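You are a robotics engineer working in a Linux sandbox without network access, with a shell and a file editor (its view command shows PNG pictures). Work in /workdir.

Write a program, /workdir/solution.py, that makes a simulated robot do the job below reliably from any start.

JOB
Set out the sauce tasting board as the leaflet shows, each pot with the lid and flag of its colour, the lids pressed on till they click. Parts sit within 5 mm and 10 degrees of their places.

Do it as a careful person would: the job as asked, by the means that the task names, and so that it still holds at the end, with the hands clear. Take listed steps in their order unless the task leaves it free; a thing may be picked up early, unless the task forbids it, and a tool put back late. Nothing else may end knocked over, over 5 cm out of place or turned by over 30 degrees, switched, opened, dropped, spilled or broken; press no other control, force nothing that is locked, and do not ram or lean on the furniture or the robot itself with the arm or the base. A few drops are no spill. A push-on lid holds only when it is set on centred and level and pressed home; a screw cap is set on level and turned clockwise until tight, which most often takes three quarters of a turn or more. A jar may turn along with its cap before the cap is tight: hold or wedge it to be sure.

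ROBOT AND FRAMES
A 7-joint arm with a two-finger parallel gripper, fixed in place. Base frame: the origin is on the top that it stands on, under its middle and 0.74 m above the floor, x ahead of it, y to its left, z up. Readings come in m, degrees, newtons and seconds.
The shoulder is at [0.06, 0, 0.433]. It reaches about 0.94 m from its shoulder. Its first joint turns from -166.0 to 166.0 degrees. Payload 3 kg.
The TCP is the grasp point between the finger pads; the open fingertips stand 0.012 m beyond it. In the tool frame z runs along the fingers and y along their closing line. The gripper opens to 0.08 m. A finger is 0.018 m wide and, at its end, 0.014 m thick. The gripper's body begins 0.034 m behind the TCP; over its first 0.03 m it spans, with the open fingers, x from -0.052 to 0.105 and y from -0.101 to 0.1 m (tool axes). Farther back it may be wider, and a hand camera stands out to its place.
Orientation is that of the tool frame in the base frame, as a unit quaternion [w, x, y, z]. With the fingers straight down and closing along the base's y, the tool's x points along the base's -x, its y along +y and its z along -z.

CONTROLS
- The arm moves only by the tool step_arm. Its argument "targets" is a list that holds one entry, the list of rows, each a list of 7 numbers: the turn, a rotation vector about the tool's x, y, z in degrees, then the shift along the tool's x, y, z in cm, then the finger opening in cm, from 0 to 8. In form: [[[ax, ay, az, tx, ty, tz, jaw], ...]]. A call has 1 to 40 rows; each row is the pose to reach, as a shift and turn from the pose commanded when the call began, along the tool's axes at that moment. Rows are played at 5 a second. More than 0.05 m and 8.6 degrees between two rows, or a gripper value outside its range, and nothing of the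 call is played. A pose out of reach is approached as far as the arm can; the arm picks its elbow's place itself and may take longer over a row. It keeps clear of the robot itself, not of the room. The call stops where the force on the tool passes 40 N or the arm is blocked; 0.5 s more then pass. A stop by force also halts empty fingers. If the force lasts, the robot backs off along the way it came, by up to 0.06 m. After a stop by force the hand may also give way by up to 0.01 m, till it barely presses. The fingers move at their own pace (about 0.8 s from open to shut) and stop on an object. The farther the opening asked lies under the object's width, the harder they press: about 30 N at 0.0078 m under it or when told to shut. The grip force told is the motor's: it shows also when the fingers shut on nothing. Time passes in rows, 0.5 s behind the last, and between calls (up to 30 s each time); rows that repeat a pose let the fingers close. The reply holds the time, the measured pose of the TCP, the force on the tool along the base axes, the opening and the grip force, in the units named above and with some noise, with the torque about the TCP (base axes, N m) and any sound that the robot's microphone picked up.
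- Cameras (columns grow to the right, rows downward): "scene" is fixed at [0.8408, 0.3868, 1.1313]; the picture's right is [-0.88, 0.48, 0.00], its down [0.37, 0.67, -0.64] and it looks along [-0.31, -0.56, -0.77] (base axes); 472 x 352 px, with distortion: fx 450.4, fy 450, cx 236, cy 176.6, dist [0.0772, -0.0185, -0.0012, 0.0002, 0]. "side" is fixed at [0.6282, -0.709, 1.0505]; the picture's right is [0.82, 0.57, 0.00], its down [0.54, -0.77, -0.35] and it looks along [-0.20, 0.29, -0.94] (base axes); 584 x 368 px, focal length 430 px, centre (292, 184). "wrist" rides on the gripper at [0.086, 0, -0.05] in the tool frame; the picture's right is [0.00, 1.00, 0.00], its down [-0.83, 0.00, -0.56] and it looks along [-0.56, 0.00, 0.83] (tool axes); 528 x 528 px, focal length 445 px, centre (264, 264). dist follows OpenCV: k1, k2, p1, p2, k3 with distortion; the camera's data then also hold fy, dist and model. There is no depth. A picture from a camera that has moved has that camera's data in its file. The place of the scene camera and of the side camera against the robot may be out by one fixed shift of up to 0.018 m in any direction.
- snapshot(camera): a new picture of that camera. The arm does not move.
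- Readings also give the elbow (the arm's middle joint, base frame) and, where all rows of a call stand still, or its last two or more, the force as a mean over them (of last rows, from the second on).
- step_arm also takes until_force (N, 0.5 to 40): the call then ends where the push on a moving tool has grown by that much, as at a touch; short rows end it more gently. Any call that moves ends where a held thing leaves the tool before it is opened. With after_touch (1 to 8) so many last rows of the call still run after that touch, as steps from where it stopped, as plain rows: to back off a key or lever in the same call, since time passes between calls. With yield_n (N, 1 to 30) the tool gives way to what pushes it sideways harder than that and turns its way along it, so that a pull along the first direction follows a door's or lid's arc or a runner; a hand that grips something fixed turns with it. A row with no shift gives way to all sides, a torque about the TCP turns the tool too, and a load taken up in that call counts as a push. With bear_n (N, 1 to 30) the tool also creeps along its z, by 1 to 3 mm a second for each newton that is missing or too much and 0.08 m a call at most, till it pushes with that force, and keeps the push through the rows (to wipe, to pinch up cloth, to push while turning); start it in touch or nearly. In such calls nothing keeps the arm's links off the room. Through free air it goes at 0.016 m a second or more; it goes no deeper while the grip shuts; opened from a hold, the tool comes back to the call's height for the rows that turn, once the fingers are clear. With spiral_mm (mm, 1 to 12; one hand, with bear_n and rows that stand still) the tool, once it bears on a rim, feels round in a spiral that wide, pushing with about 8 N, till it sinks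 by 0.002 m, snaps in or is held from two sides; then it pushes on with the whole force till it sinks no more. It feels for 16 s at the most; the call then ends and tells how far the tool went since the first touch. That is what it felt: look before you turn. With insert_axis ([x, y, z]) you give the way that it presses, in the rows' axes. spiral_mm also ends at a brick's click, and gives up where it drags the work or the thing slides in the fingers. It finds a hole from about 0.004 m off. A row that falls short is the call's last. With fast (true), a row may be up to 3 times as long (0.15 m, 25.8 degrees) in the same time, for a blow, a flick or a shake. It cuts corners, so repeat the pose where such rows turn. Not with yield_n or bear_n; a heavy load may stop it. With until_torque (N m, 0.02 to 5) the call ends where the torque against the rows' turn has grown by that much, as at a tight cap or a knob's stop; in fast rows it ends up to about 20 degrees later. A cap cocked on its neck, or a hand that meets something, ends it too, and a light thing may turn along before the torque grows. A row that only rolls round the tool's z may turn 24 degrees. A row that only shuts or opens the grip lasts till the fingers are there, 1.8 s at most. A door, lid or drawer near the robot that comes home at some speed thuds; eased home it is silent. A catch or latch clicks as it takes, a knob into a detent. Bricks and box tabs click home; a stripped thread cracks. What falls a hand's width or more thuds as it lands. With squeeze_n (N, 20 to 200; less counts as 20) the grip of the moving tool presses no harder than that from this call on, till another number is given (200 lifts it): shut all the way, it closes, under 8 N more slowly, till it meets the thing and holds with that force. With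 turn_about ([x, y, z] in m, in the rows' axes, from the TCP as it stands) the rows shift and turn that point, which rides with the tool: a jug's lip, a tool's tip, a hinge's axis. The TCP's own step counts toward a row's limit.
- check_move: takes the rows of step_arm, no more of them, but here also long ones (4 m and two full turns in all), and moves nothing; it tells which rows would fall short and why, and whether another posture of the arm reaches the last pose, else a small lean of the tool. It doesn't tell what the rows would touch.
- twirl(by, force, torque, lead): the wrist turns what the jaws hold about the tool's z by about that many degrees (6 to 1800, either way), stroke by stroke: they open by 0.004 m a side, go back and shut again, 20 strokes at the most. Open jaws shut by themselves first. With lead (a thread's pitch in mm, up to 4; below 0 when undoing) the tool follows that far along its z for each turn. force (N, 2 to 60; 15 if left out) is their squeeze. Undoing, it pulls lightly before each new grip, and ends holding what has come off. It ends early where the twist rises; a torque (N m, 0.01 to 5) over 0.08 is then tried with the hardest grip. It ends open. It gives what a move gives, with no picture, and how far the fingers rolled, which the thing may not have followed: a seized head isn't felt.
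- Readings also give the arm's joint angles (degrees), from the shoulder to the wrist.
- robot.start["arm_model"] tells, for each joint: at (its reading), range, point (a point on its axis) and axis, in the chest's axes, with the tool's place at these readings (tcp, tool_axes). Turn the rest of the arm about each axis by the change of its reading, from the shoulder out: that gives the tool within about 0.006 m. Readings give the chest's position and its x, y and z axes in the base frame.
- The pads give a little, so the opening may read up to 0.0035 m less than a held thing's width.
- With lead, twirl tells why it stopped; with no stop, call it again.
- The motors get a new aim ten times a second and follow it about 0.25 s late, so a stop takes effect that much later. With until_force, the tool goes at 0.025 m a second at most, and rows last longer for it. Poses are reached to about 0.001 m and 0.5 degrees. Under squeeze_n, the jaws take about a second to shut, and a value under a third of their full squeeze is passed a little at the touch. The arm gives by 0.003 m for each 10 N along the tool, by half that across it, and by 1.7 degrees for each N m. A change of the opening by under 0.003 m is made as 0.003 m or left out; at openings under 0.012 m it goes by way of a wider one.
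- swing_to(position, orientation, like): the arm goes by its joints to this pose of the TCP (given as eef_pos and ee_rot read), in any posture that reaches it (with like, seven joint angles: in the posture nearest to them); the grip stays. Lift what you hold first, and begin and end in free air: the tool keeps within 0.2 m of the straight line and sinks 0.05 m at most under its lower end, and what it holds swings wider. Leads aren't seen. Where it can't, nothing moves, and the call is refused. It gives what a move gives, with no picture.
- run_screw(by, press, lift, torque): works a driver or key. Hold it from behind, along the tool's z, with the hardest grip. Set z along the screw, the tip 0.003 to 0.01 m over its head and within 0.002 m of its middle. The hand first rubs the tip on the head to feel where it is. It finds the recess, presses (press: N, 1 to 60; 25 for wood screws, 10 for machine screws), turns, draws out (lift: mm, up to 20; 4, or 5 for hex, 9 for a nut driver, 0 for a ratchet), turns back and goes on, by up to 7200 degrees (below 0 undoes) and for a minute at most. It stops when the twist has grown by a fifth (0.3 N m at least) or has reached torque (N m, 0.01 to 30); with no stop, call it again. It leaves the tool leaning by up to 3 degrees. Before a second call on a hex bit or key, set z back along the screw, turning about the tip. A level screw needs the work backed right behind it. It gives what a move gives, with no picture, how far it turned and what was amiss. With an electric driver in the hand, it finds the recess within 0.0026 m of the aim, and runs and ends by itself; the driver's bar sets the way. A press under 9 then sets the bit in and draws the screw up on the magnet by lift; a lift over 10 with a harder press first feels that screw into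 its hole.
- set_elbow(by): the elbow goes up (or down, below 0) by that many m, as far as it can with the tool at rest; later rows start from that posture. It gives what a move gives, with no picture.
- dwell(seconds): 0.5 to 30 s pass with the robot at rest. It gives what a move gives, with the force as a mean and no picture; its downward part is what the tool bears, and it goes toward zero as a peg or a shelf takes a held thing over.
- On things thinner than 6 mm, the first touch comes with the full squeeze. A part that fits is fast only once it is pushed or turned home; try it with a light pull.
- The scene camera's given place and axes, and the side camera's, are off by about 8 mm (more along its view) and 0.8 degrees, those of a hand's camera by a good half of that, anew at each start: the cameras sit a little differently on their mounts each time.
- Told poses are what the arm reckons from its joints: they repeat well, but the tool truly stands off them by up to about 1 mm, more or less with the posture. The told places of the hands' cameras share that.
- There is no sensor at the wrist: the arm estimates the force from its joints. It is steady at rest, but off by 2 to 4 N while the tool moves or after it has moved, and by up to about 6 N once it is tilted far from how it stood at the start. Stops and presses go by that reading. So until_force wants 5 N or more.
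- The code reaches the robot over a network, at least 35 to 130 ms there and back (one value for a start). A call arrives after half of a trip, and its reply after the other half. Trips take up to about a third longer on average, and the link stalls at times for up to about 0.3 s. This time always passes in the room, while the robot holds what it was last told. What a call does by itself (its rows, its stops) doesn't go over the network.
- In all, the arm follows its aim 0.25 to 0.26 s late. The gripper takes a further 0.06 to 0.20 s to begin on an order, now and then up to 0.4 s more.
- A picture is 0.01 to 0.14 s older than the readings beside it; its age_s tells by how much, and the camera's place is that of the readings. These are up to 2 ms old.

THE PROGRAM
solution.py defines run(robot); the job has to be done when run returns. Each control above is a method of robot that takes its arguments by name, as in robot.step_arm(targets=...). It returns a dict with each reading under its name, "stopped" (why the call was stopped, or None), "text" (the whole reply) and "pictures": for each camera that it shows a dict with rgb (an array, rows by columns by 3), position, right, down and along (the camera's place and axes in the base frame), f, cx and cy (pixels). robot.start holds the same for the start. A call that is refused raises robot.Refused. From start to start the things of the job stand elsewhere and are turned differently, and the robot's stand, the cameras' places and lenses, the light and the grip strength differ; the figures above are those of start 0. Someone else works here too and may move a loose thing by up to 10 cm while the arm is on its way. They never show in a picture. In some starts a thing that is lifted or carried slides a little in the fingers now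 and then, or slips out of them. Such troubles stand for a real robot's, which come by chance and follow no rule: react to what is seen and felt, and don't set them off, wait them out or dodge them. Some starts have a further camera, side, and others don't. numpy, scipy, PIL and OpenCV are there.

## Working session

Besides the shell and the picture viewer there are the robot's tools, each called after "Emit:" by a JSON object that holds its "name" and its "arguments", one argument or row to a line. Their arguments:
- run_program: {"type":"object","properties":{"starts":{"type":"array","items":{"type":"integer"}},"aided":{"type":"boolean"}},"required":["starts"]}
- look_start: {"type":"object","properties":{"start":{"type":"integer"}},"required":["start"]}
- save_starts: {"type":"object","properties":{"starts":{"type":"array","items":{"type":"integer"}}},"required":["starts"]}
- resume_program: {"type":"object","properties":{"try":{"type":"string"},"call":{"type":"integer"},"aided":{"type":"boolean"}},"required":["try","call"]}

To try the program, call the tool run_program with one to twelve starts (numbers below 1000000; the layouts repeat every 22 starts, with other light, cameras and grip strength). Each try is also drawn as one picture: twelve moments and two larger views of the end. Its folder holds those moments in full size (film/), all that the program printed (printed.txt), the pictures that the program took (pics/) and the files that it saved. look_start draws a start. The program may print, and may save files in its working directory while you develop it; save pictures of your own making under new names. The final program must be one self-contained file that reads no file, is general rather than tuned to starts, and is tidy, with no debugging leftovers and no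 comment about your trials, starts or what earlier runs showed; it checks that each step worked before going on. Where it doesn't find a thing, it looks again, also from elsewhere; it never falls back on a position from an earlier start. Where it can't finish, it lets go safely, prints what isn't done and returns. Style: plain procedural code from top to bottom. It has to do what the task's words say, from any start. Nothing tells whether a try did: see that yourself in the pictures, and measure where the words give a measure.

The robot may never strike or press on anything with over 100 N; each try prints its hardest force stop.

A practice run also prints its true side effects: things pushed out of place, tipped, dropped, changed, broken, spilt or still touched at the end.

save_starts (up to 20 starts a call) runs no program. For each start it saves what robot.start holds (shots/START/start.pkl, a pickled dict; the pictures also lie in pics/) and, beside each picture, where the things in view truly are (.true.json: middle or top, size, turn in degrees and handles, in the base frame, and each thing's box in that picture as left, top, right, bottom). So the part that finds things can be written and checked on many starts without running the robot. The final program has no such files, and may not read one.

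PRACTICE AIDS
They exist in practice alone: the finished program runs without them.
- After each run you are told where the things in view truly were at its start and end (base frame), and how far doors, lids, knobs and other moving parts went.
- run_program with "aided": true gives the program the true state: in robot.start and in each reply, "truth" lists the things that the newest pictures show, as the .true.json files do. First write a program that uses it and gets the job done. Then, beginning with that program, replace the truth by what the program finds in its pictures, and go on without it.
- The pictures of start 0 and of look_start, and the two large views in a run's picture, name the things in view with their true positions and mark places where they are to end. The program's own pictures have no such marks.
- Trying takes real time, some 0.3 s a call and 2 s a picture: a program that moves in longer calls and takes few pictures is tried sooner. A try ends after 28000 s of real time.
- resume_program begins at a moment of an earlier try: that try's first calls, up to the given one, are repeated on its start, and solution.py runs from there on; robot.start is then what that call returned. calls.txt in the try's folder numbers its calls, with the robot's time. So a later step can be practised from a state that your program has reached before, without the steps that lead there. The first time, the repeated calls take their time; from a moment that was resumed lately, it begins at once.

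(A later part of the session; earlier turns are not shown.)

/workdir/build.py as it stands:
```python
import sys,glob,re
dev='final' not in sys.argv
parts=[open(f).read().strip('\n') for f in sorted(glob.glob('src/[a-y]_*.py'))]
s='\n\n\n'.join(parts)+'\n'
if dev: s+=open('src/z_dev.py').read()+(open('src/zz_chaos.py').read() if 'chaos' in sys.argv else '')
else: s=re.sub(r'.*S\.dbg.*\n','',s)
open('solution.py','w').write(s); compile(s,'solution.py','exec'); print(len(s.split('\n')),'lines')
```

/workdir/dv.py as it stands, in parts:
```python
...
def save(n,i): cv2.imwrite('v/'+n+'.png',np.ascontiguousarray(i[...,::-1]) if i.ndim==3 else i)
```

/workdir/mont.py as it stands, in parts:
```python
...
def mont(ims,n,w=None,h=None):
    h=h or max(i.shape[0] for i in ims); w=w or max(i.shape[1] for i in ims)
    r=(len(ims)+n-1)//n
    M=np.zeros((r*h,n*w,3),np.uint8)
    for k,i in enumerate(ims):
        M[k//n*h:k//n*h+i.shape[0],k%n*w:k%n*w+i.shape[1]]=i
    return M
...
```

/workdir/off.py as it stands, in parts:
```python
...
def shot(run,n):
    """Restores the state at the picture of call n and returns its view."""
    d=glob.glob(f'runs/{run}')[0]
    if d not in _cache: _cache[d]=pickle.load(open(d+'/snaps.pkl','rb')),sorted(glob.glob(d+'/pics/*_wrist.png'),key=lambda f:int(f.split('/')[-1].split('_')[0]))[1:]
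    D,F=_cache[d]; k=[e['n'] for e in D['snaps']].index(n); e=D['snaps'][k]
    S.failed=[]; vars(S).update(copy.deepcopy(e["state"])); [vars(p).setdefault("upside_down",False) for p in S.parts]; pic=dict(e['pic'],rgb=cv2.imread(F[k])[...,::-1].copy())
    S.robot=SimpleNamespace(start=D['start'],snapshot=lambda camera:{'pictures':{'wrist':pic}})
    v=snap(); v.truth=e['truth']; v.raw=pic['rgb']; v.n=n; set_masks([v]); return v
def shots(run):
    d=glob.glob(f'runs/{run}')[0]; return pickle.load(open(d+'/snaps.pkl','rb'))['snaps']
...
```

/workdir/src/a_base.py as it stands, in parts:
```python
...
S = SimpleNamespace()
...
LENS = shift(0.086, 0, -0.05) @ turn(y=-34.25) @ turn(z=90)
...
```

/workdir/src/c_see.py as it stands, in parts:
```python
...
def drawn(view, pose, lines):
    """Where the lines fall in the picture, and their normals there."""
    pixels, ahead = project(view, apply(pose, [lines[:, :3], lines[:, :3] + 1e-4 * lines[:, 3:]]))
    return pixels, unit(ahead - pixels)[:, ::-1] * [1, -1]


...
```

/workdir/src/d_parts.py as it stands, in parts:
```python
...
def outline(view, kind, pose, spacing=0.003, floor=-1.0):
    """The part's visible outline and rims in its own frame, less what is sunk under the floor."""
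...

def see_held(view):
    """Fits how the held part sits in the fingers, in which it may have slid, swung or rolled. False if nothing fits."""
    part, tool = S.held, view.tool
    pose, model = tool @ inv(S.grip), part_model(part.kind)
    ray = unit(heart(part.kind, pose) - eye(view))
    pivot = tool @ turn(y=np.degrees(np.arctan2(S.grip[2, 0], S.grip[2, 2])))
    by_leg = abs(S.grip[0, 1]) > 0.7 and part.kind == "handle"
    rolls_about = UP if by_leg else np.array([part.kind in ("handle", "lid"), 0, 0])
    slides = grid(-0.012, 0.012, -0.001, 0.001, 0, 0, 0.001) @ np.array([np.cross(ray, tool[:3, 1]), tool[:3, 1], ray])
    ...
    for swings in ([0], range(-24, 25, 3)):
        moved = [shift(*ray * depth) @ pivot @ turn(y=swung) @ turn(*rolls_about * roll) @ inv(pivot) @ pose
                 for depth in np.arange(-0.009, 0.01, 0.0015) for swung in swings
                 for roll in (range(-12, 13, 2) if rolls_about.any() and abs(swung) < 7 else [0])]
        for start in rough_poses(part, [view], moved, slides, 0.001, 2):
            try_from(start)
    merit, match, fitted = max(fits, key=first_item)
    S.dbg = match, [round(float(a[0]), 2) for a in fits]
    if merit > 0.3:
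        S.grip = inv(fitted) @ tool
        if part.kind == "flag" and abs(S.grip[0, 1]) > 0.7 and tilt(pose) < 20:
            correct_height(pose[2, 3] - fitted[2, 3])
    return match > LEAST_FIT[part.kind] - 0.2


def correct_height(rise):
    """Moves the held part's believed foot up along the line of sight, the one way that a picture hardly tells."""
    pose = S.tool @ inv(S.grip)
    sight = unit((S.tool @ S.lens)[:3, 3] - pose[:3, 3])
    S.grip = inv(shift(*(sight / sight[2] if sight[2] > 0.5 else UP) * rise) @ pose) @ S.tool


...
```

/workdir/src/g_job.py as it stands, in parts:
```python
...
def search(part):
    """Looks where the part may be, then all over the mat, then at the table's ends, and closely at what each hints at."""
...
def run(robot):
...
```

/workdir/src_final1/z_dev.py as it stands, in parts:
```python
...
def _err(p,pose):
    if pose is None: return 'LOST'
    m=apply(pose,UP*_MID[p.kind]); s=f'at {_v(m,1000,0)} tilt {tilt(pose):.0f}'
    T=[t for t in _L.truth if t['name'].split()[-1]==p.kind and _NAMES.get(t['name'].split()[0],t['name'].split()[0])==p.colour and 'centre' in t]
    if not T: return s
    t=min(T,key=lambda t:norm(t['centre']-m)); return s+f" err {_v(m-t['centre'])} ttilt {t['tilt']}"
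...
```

View /workdir/v/a.png

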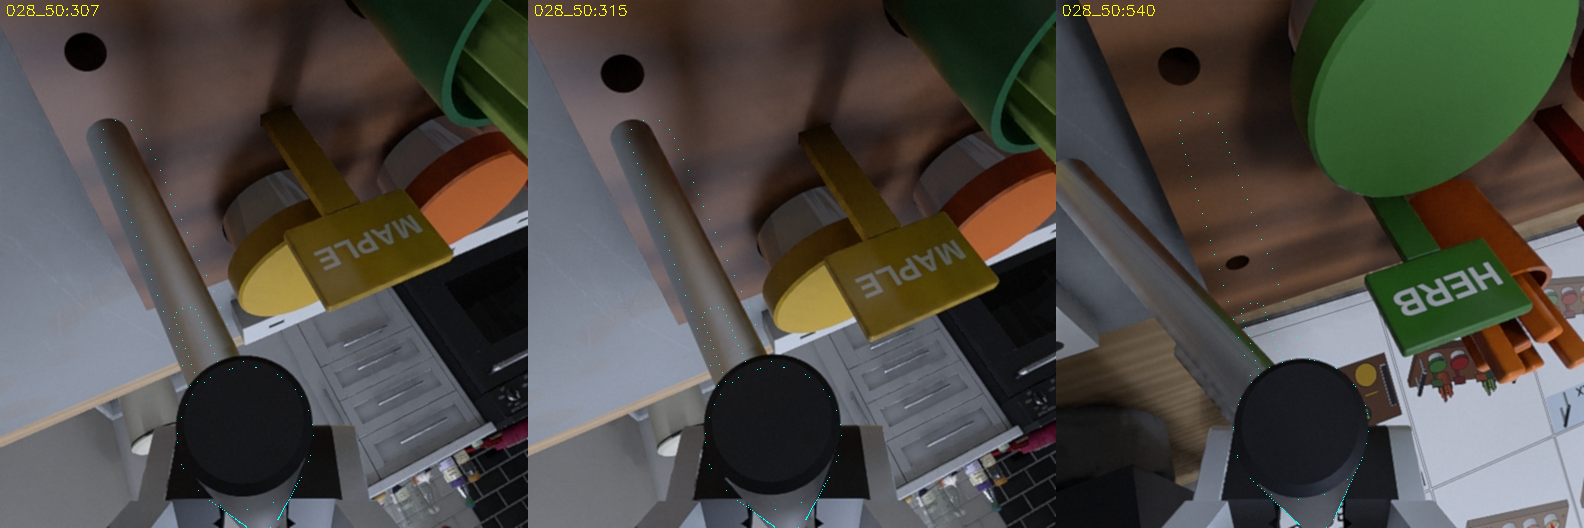

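```bash
cd /workdir && cat off.py; cat > t71.py <<'E'
exec(open('off.py').read())
import inspect
src=open('src/d_parts.py').read()
i=src.index('def see_held'); j=src.index('def correct_height')
exec(src[i:j].replace('merit > 0.3','merit > 0.2'))
ims=[]
for a in sys.argv[1:]:
    run,n,*nm=a.split(':'); run=run.replace('_','_start'); v=shot(run,int(n)); p=S.held
    r=see_held(v); pose=v.tool@inv(S.grip)
    print(a,r,S.dbg,_err(p,pose))
    v.rgb=v.raw.astype(np.float32); i=v.raw.copy()
    for q in drawn(v,pose,outline(v,p.kind,pose,.003))[0]: cv2.circle(i,tuple(np.clip(q,-999,999).round().astype(int).tolist()),1,(0,255,255),-1)
    cv2.putText(i,a,(5,15),0,.5,(255,255,0)); ims.append(i)
save('a',mont(ims,min(3,len(ims))))
E
python3 t71.py 028_50:307 028_50:315 028_50:540 025_117:309 028_212:275 028_220:350
```

```text
import os; os.environ['OMP_NUM_THREADS']='1'; os.environ['OPENBLAS_NUM_THREADS']='1'
import pickle,time,sys,glob
from dv import mont,save
for f in sorted(glob.glob('src/[a-y]_*.py')): exec(compile(open(f).read(),f,'exec'))
np.set_printoptions(suppress=True,linewidth=170,precision=2)
def load(path):
    D=pickle.load(open(path,'rb')); S.robot=SimpleNamespace(start=D['start']); S.lens=LENS; S.parts=kit(); S.held=None; S.beside=[]
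    V=[]
    for e in D['log']:
        S.robot.snapshot=lambda camera:{'pictures':{'wrist':e['pic']}}; S.tool=e['tool']; S.reply={'width':e['width']}
        v=snap(); v.e=e; v.tag=e['tag']; V.append(v)
    return D,V
SV=(0,1,2,4,5,6,7,8,9,10,11,12)
NAMES={'maple':'yellow','ginger':'orange','chilli':'red','herb':'green','celery':'green','carrot':'orange','board':'black'}
def kc(n): w=n.split(); return w[-1],NAMES.get(w[0],w[0])
MID={'pot':.021,'lid':.006,'cup':.0455,'flag':.04,'handle':.0355}
def draw(v,kind,pose,size=None,W=400,gain=1):
    px,n=drawn(v,pose,BOARD_LINES if kind=='board' else outline(v,kind,pose,0.003)); px=px[(abs(px-264)<270).all(1)]
    if len(px)==0: px=np.array([[0,0],[528,528.]])
    c=(px.min(0)+px.max(0))/2; size=size or int(np.ptp(px,axis=0).max()+40); z=W/size
    i=cv2.warpAffine(np.clip(v.rgb*gain,0,255).astype(np.uint8),np.array([[z,0,W/2-z*c[0]],[0,z,W/2-z*c[1]]]),(W,W),flags=cv2.INTER_CUBIC)
    for p in (px-c)*z+W/2: cv2.circle(i,tuple(np.clip(p,-999,999).round().astype(int).tolist()),1,(0,255,255),-1)
    return i
import copy
_cache={}
def shot(run,n):
    """Restores the state at the picture of call n and returns its view."""
    d=glob.glob(f'runs/{run}')[0]
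    if d not in _cache: _cache[d]=pickle.load(open(d+'/snaps.pkl','rb')),sorted(glob.glob(d+'/pics/*_wrist.png'),key=lambda f:int(f.split('/')[-1].split('_')[0]))[1:]
    D,F=_cache[d]; k=[e['n'] for e in D['snaps']].index(n); e=D['snaps'][k]
    S.failed=[]; vars(S).update(copy.deepcopy(e["state"])); [vars(p).setdefault("upside_down",False) for p in S.parts]; pic=dict(e['pic'],rgb=cv2.imread(F[k])[...,::-1].copy())
    S.robot=SimpleNamespace(start=D['start'],snapshot=lambda camera:{'pictures':{'wrist':pic}})
    v=snap(); v.truth=e['truth']; v.raw=pic['rgb']; v.n=n; set_masks([v]); return v
def shots(run):
    d=glob.glob(f'runs/{run}')[0]; return pickle.load(open(d+'/snaps.pkl','rb'))['snaps']
def true_of(v,p,near):
    T=[t for t in v.truth if kc(t['name'])==(p.kind,p.colour)]
    return min(T,key=lambda t:norm(t['centre']-near),default=None)
def P(name): return next(p for p in S.parts if p.colour+'_'+p.kind==name.rstrip('+-') and (p.kind!='handle' or (p.place[1,3]>0)==('+' in name)))Traceback (most recent call last):
  File "/workdir/t71.py", line 10, in <module>
    print(a,r,S.dbg,_err(p,pose))
                    ^^^^
NameError: name '_err' is not defined
```

View /workdir/v/a.png

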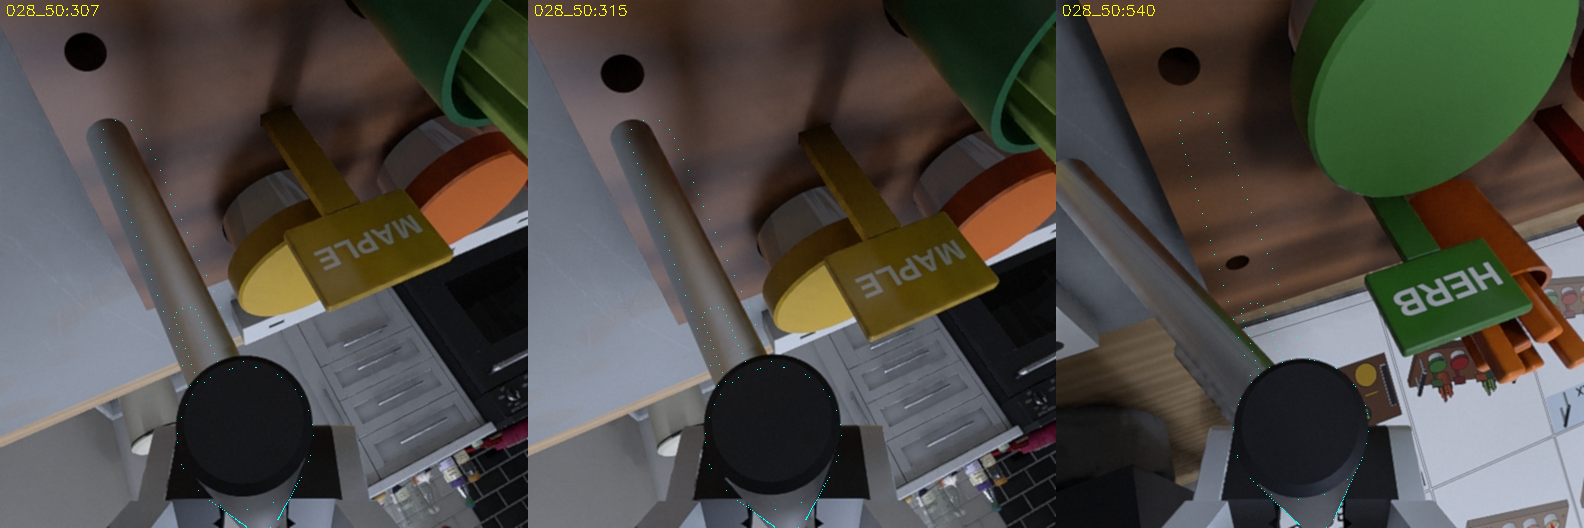

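```bash
cd /workdir && sed -i "s/,_err(p,pose))/,(apply(pose,UP*MID[p.kind])-true_of(v,p,pose[:3,3])['centre'])*1000)/" t71.py && python3 t71.py 028_50:307 028_50:315 028_50:540 025_117:309 028_212:275 028_220:350
```

```text
028_50:307 False (np.float64(0.2999843281097085), [0.29, 0.14, 0.14, 0.18, 0.16]) [1.8  0.3  0.15]
028_50:315 False (np.float64(0.32817711522379234), [0.27, 0.29, 0.15, 0.24, 0.23]) [ 3.51 -0.3  -2.27]
028_50:540 False (np.float64(0.22093926904201616), [0.22, 0.19, 0.01, -0.03, 0.0]) [ -1.05 -11.09  -2.2 ]
025_117:309 False (np.float64(0.24506918764260402), [0.24, 0.21, 0.21, -0.07, -0.11]) [ 1.06 -0.49  0.23]
028_212:275 False (np.float64(0.29916794850620737), [0.1, 0.24, 0.29, -0.08, 0.16]) [-0.94 -0.25  1.5 ]
028_220:350 False (np.float64(0.252882647456916), [0.24, 0.21, 0.2, -0.02, -0.02]) [-1.37 -0.18  0.16]
```

View /workdir/v/a.png

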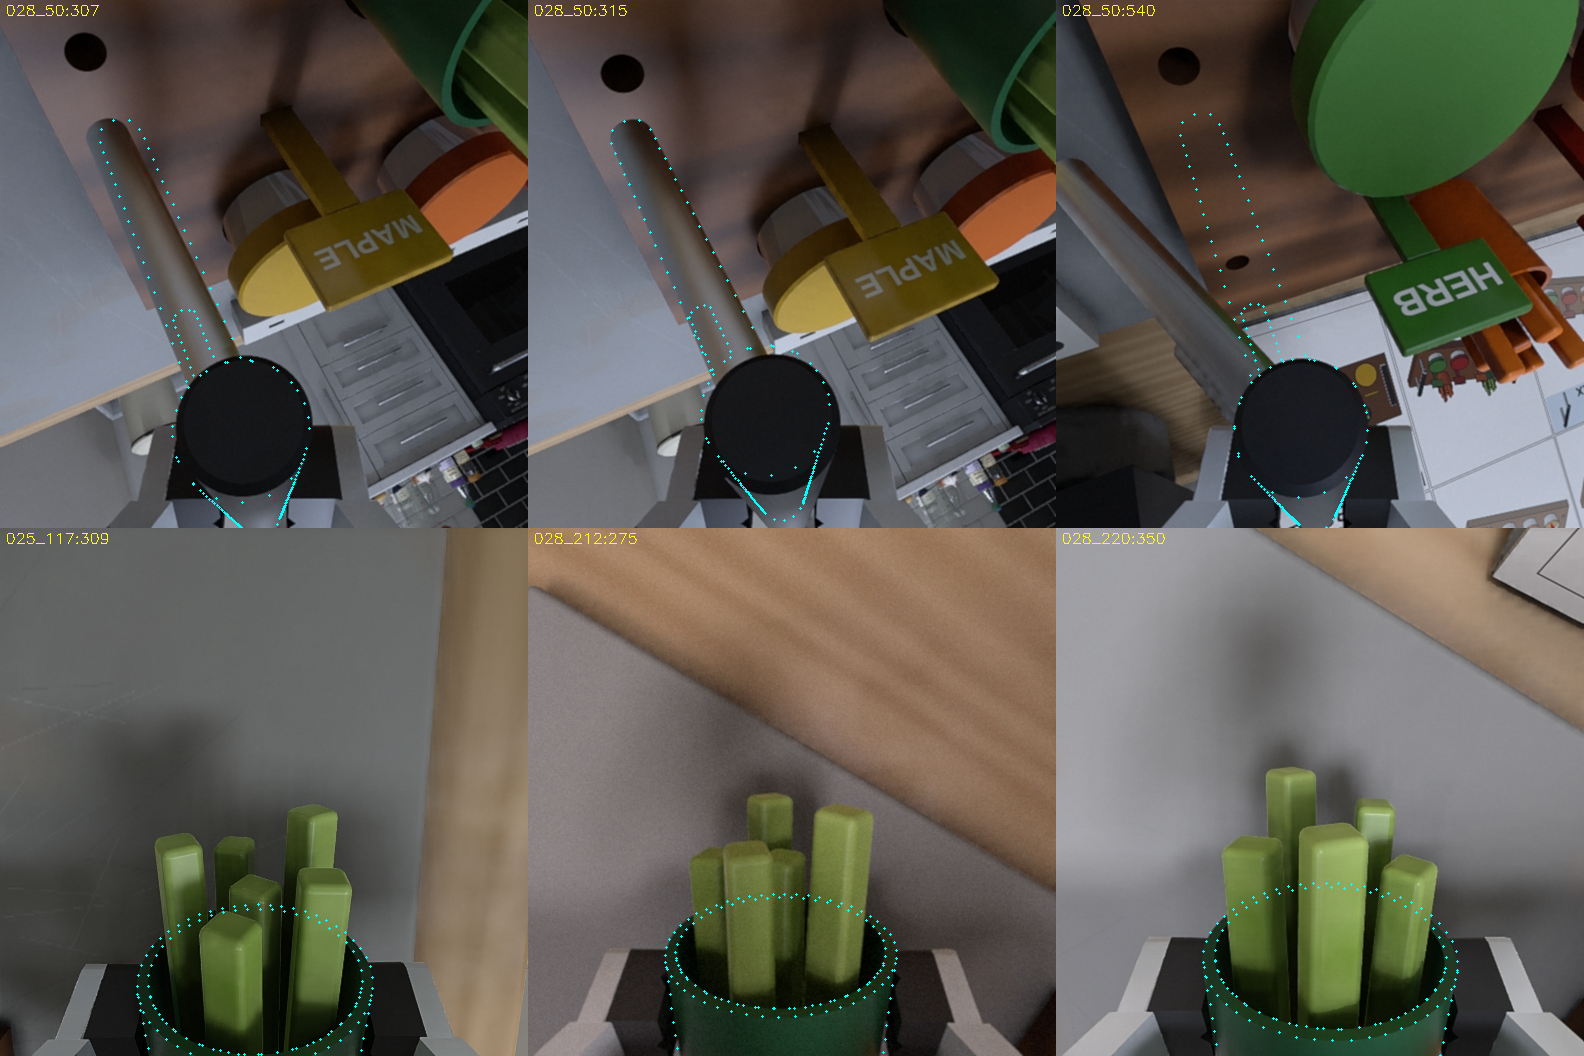

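```bash
cd /workdir && cat > t72.py <<'E'
exec(open('off.py').read())
import re
rows=[]
for f in sorted(glob.glob('runs/02[15678]_*/log.txt')):
    run=f.split('/')[1]; sn={e['n']:e for e in shots(run)}
    k=None
    for l in open(f):
        m=re.search(r'PLAN (\S+) (\S+) cost (\S+) lean (\S+)',l)
        if m: k=m.groups(); first=None
        m=re.search(r'#(\d+) +see_held \S+ \S+ \S+ \S+ \S+ \[([^\]]*)\]',l)
        if m and k and 'handle' in k[0] and k[1]=='final' and first is None:
            g=sn[int(m.group(1))]['state']['grip']; cam=(g@LENS)[:3,3]
            first=(max(map(float,m.group(2).split(','))),cam*1000,g[2,:3])
        m=re.search(r'(!?)insert black\S+ pecks (\d+)',l)
        if m and first: rows.append((round(first[1][2]),run[:3]+run[9:],k[0][-1],k[2],k[3],first[0],m.group(1)+m.group(2),first[1].round(),first[2].round(2)))
for r in sorted(rows,key=lambda r:r[0]): print(*r)
E
python3 t72.py; grep -n "def ways" -A60 src/f_plan.py | cut -d- -f2- | head -130
```

```text
35 02850 - 6.4 46,36 0.56 !14 [-40. 103.  35.] [-0.59  0.   -0.81]
36 021100 - 11.5 51,36 0.52 1 [-40. 107.  36.] [-0.59  0.   -0.81]
36 027220 - 7.8 54,36 0.62 !12 [ 40. 105.  36.] [-0.59  0.   -0.81]
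36 02850 - 13.3 54,36 0.57 !14 [ 40. 108.  36.] [-0.59  0.   -0.81]
36 02850 + 15.5 47,36 0.59 1 [ 40. 105.  36.] [-0.59  0.   -0.81]
36 02850 - 10.3 52,36 0.52 2 [-40. 108.  36.] [-0.59  0.   -0.81]
37 021111 - 7.6 51,36 0.55 1 [-40. 106.  37.] [-0.59  0.   -0.81]
37 027220 - 11.5 60,36 0.52 1 [-40. 107.  37.] [-0.59  0.   -0.81]
37 02850 - 7.9 52,36 0.61 !14 [ 40. 107.  37.] [-0.59  0.   -0.81]
74 021107 + 8.3 33,33 0.68 1 [101.   4.  74.] [-0.37  0.41 -0.83]
75 021100 + 8.5 42,42 0.56 1 [100.   8.  75.] [-0.33  0.59 -0.74]
75 021110 - 9.1 33,33 0.64 1 [101.   5.  75.] [-0.37  0.41 -0.83]
75 025122 + 7.8 33,33 0.71 1 [99.  5. 75.] [-0.37  0.41 -0.83]
75 025123 + 6.7 33,33 0.71 1 [100.   5.  75.] [-0.37  0.41 -0.83]
75 028114 + 4.1 24,24 0.71 1 [100.  -0.  75.] [-0.41  0.   -0.91]
75 028120 - 8.1 27,27 0.6 1 [100.   2.  75.] [-0.4   0.21 -0.89]
75 028220 - 8.9 33,33 0.66 1 [100.   5.  75.] [-0.37  0.41 -0.83]
75 02850 - 8.9 33,34 0.29 !3 [99.  5. 75.] [-0.37  0.41 -0.83]
75 02852 - 5.7 27,27 0.59 2 [99.  2. 75.] [-0.4   0.21 -0.89]
76 021101 + 6.6 33,33 0.7 1 [100.   5.  76.] [-0.37  0.41 -0.83]
76 021103 + 7.1 24,24 0.61 1 [99. -0. 76.] [-0.41  0.   -0.91]
76 021103 - 7.5 27,27 0.43 1 [100.   3.  76.] [-0.4   0.21 -0.89]
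76 021105 - 5.2 27,27 0.71 1 [100.   2.  76.] [-0.4   0.21 -0.89]
76 021108 + 4.9 26,27 0.46 1 [98.  3. 76.] [-0.4   0.21 -0.89]
76 025112 + 5.1 24,24 0.68 1 [100.  -0.  76.] [-0.41  0.   -0.91]
76 025115 + 7.8 33,33 0.8 1 [100.   5.  76.] [-0.37  0.41 -0.83]
76 025116 + 6.0 24,24 0.65 2 [101.  -0.  76.] [-0.41  0.   -0.91]
76 025117 - 8.0 27,27 0.74 1 [98.  3. 76.] [-0.4   0.21 -0.89]
76 025119 - 6.8 24,27 0.56 1 [99.  3. 76.] [-0.4   0.21 -0.89]
76 025123 - 9.2 24,24 0.74 2 [99. -0. 76.] [-0.41  0.   -0.91]
76 027212 + 5.0 24,24 0.68 1 [100.  -0.  76.] [-0.41  0.   -0.91]
76 027212 - 6.6 25,27 0.63 2 [99.  2. 76.] [-0.4   0.21 -0.89]
76 027220 + 6.4 24,24 0.73 1 [98. -0. 76.] [-0.41  0.   -0.91]
76 027220 - 9.2 33,33 0.65 1 [100.   5.  76.] [-0.37  0.41 -0.83]
76 027234 - 6.7 27,27 0.43 1 [100.   3.  76.] [-0.4   0.21 -0.89]
76 027242 - 8.9 33,33 0.62 1 [98.  5. 76.] [-0.37  0.41 -0.83]
76 028119 - 9.9 24,24 0.64 1 [99. -0. 76.] [-0.41  0.   -0.91]
76 028119 + 8.2 33,33 0.76 1 [100.   5.  76.] [-0.37  0.41 -0.83]
76 028120 + 7.3 24,24 0.66 1 [101.  -0.  76.] [-0.41  0.   -0.91]
76 028123 - 8.8 24,24 0.75 1 [99. -0. 76.] [-0.41  0.   -0.91]
76 028123 + 7.3 33,33 0.72 1 [99.  6. 76.] [-0.37  0.41 -0.83]
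76 028212 + 4.5 24,24 0.66 1 [99. -0. 76.] [-0.41  0.   -0.91]
76 028220 + 5.5 24,24 0.73 1 [100.  -0.  76.] [-0.41  0.   -0.91]
76 02850 + 10.2 47,27 0.31 !1 [99.  3. 76.] [-0.4   0.21 -0.89]
77 021101 - 9.3 24,24 0.69 1 [99. -0. 77.] [-0.41  0.   -0.91]
77 021102 - 6.0 27,27 0.7 1 [99.  3. 77.] [-0.4   0.21 -0.89]
77 021106 - 7.8 24,24 0.66 2 [-100.    0.   77.] [-0.41  0.   -0.91]
77 021107 - 9.5 24,24 0.73 1 [99. -0. 77.] [-0.41  0.   -0.91]
77 021110 + 6.6 24,24 0.69 1 [100.  -0.  77.] [-0.41  0.   -0.91]
77 021111 + 5.4 24,24 0.58 1 [99. -0. 77.] [-0.41  0.   -0.91]
77 025113 + 5.1 24,24 0.7 1 [100.  -0.  77.] [-0.41  0.   -0.91]
77 025116 - 9.2 27,27 0.68 1 [101.   3.  77.] [-0.4   0.21 -0.89]
77 025117 + 5.7 24,24 0.66 1 [101.  -0.  77.] [-0.41  0.   -0.91]
77 025119 + 6.9 33,33 0.76 2 [101.   6.  77.] [-0.37  0.41 -0.83]
77 025120 + 6.3 24,24 0.67 1 [98. -0. 77.] [-0.41  0.   -0.91]
77 025120 - 7.9 27,27 0.6 1 [100.   3.  77.] [-0.4   0.21 -0.89]
77 025121 + 11.6 24,24 0.62 2 [98. -0. 77.] [-0.41  0.   -0.91]
77 025122 - 9.6 24,24 0.65 1 [100.  -0.  77.] [-0.41  0.   -0.91]
77 027228 + 5.3 24,24 0.66 1 [101.  -0.  77.] [-0.41  0.   -0.91]
77 027234 + 5.9 27,27 0.6 1 [101.   3.  77.] [-0.4   0.21 -0.89]
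77 027242 + 7.3 24,24 0.73 1 [98. -0. 77.] [-0.41  0.   -0.91]
77 028106 - 6.5 24,24 0.66 1 [-99.   0.  77.] [-0.41  0.   -0.91]
77 028212 - 6.2 25,27 0.66 1 [100.   3.  77.] [-0.4   0.21 -0.89]
77 028228 + 6.2 27,27 0.68 1 [100.   3.  77.] [-0.4   0.21 -0.89]
77 02850 + 7.2 24,24 0.73 1 [99. -0. 77.] [-0.41  0.   -0.91]
77 02852 + 5.7 27,27 0.64 1 [99.  3. 77.] [-0.4   0.21 -0.89]
78 021104 + 7.3 24,24 0.69 1 [100.  -0.  78.] [-0.41  0.   -0.91]
96 027250 + 6.7 17,17 0.72 1 [95.  7. 96.] [-0.2   0.21 -0.96]
97 028228 - 5.9 17,17 0.7 1 [96.  7. 97.] [-0.2   0.21 -0.96]
110 025121 - 8.5 24,24 0.71 2 [ 87. -20. 110.] [-0.   -0.41 -0.91]
111 025115 - 8.8 24,24 0.68 1 [ 87. -21. 111.] [-0.   -0.41 -0.91]
112 027250 - 5.7 6,6 0.65 1 [ 85.   5. 112.] [-0.    0.1  -0.99]
113 028106 + 2.0 6,6 0.69 1 [ 86.   5. 113.] [-0.    0.1  -0.99]
114 021102 + 4.6 6,6 0.7 2 [ 86.  -5. 114.] [-0.   -0.1  -0.99]
114 021104 - 2.5 6,6 0.69 1 [-87.  -5. 114.] [-0.    0.1  -0.99]
114 021105 + 4.5 6,6 0.72 1 [ 88.  -5. 114.] [-0.   -0.1  -0.99]
114 021108 - 4.5 6,6 0.65 1 [ 87.  -5. 114.] [-0.   -0.1  -0.99]
114 027228 - 5.6 6,6 0.67 2 [ 86.   5. 114.] [-0.    0.1  -0.99]
115 028114 - 6.3 6,6 0.69 1 [ 85.  -5. 115.] [-0.   -0.1  -0.99]
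116 021106 + 1.5 6,6 0.68 1 [ 86.   5. 116.] [-0.    0.1  -0.99]
119 025112 - 9.3 38,38 0.63 1 [-73. -40. 119.] [ 0.17  0.59 -0.79]
120 025113 - 9.0 38,38 0.66 1 [-74. -40. 120.] [ 0.17  0.59 -0.79]
32:def ways_to_grip(kind, fine):
    """The tool at each site, leant about its closing line and drawn back until the part clears the palm.

    blind: the cost of the camera seeing the held part too nearly along its axis to line it up.
    """
    ways = []
    for site in grip_sites(kind, fine):
        for lean in range(-144, 145, 6 if fine else 12):
            if not site.leans[0] <= abs(lean) <= site.leans[1]:
                continue
            pose, back = site.pivot @ DOWN @ turn(y=lean), site.back
            if site.thin:
                axis, room = site.thin
                back = 0.012 + (0.009 * abs(pose[axis, 0]) - room) / abs(pose[axis, 2])
            needed = -0.03 - apply(inv(pose), FILLING[kind])[:, 2].min()
            pose = pose @ shift(z=-max(back, needed))
            blind = np.clip((35 if kind == "handle" else 26) - angle_between((pose @ LENS)[:3, 3], UP), 0, 10) * 0.8
            if needed < 0.0095:
                ways.append(SimpleNamespace(pose=pose, width=site.width, cost=site.cost, blind=blind, fine=fine,
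                                            opening=site.width + (0.009 if fine and kind in ROUND else 0.013),
                                            flat=bool(site.thin) and kind != "lid"))
    return ways


# Stretches that a fallen part can be taken by: the middle, the axis that they run along, and their thicknesses in mm.
LIMBS = {"flag": [((0, 0, z), 2, (4, 10, 0)) for z in (0.012, 0.027, 0.042)] + [((0, 0, 0.068), 2, (4, 35, 0))]
         + [((0, y, 0.068), 1, (4, 0, 24)) for y in (-0.017, 0.017)],
         "handle": [((x, 0, 0.064), 0, (0, 13, 13)) for x in (-0.022, 0, 0.022)]
         + [((x, 0, z), 2, (8, 8, 0)) for x in (-0.04, 0.04) for z in (0.015, 0.04)]}


63:def ways_from_above(part):
    """Rough grips across each limb of a fallen part, also askew, as the closing fingers turn it square."""
    ways = []
    for middle, axis, sizes in LIMBS[part.kind]:
        pivot = inv(part.pose) @ shift(*apply(part.pose, middle)) @ turn(z=bearing_of(part.pose[:3, axis]))
        width = np.abs(pivot[:3, 1]) @ sizes / 1000
        for side, skew, lean, back in product((0, 180), (0, -18, 18, -36, 36), (0, -12, 12, -24, 24), (0.008, 0.0115)):
            pose = pivot @ turn(z=side + skew) @ DOWN @ turn(y=lean) @ shift(z=-back - abs(lean) / 6000)
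            ways.append(SimpleNamespace(pose=pose, width=width, opening=width * (1 + abs(skew) / 180) + 0.009 + abs(skew) / 3000,
                                        cost=4 + abs(skew) / 12, blind=np.inf, fine=True, flat=True))
    return ways


def crowding(tool, joints, way, solids):
    """The cost of nearness to things, for the hand there and on its way in and out; inf if it would touch."""
    lifted = shift(z=0.05) @ tool
    stops = [tool, tool @ shift(z=-0.03), tool @ shift(z=-0.06), shift(z=0.025) @ tool, lifted, raised(lifted, 0.17)]
    tips = gaps(swept(np.vstack(fingers(way.opening)), stops[:2]), solids)
    if tips[:2].min() < -0.0015 * way.flat or tips.min() < -0.0015 * (way.fine or way.flat):
        return np.inf
    elbow, wrist = forward(joints[None])[1][0, [3, 5]]
    palm = min(gaps(swept(PALM, stops), solids).min(), gaps(np.linspace(wrist, elbow, 66), S.beside).min() - 0.05)
    if palm < 0.001:
        return np.inf
    return 4 * max(0, 1 - tips[2:].min() / 0.005) ** 2 + 5 * max(0, 1 - palm / 0.016) ** 2


def holds(part, pose, ways, least_back=0.06):
    """For each way that works with the part at this pose: its cost, the way, and the best spin about the part's axis."""
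    angles = bearing_of(pose[2]) + np.arange(0, 360, 6 if ways[0].fine else 15) if part.kind in ROUND else (0, 180)
    spins, solids = np.array([turn(z=angle) for angle in angles]), obstacles(but=part)
    tools = np.array([pose @ spins @ way.pose for way in ways])
    leans = np.degrees(np.arccos(np.clip(-tools[..., 2, 2], -1, 1)))
    usable = (leans < 70) & (tools[..., 2, 0] > -0.6) & (np.abs(tools[..., 2, 1]) < 0.75)
    strains, joints = np.full(leans.shape, np.inf), np.zeros(leans.shape + (7,))
    if usable.any():
        joints[usable], strains[usable] = postures(tools[usable])
    extreme = (strains < np.inf) & (np.abs(joints[..., 3] - 115) > 35)
    if extreme.any():
        near, far, lifted = (postures(poses)[1] for poses in (
            tools[extreme] @ shift(z=-least_back), tools[extreme] @ shift(z=-0.06), shift(z=0.04) @ tools[extreme]))
        strains[extreme] += (np.minimum(far, near + 4) + lifted) / 4
    costs = 3 * strains + (leans / 40) ** 2 + (2 * tools[..., 2, 1]) ** 2 + ((joints[..., 6] + 45) / 300) ** 2
    costs += (joints[..., 3] > 150) * np.clip(1 - joints[..., 5] / 15, 0, 2)
    costs += 2.5 * sum(norm((tools - failed) * [1, 1, 1, 20], axis=(2, 3)) < 0.5 for failed in S.failed)
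    found = []
    for k, way in enumerate(ways):
        best = (np.inf, way, None)
        for i in np.argsort(costs[k]):
            if costs[k, i] < best[0]:
                cost = costs[k, i] + crowding(tools[k, i], joints[k, i], way, solids)
                best = min(best, (cost, way, spins[i]), key=first_item)
        found += [best] * (best[2] is not None)
    return found


def fallen(part):
    return part.kind in LIMBS and tilt(part.pose) > 15


def picks_for(part, fine):
```

```bash
cd /workdir && python3 build.py final && cp solution.py final2.py && rm -rf src_final2 && cp -r src src_final2 && wc -l solution.py && grep -nE "_log|dbg|open\(|pickle|truth" solution.py; awk 'length>130' solution.py | wc -l; python3 -c "import solution; print('ok')"; head -30 solution.py
```

```text
1619 lines
1618 solution.py
0
ok
"""Sets out the sauce tasting board in the leaflet's order: pots, lids, flags, cups, handles.

Lengths are in metres, angles in degrees, poses are 4x4 matrices in the base frame.
The board's frame lies on the table under its middle, x towards its labelled front, y along it.
A part's frame lies in the middle of its foot, z towards its top.
"""
import re
from itertools import product
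from types import SimpleNamespace

import cv2
import numpy as np
from numpy.linalg import inv, norm
from scipy import ndimage
from scipy.optimize import least_squares
from scipy.spatial.transform import Rotation

# What is known at present: the robot's readings, the board's pose, the parts, and what the hand holds.
S = SimpleNamespace()


# ---------------------------------------------------------------- geometry

def shift(x=0.0, y=0.0, z=0.0):
    pose = np.eye(4)
    pose[:3, 3] = x, y, z
    return pose


def turn(x=0.0, y=0.0, z=0.0):
```

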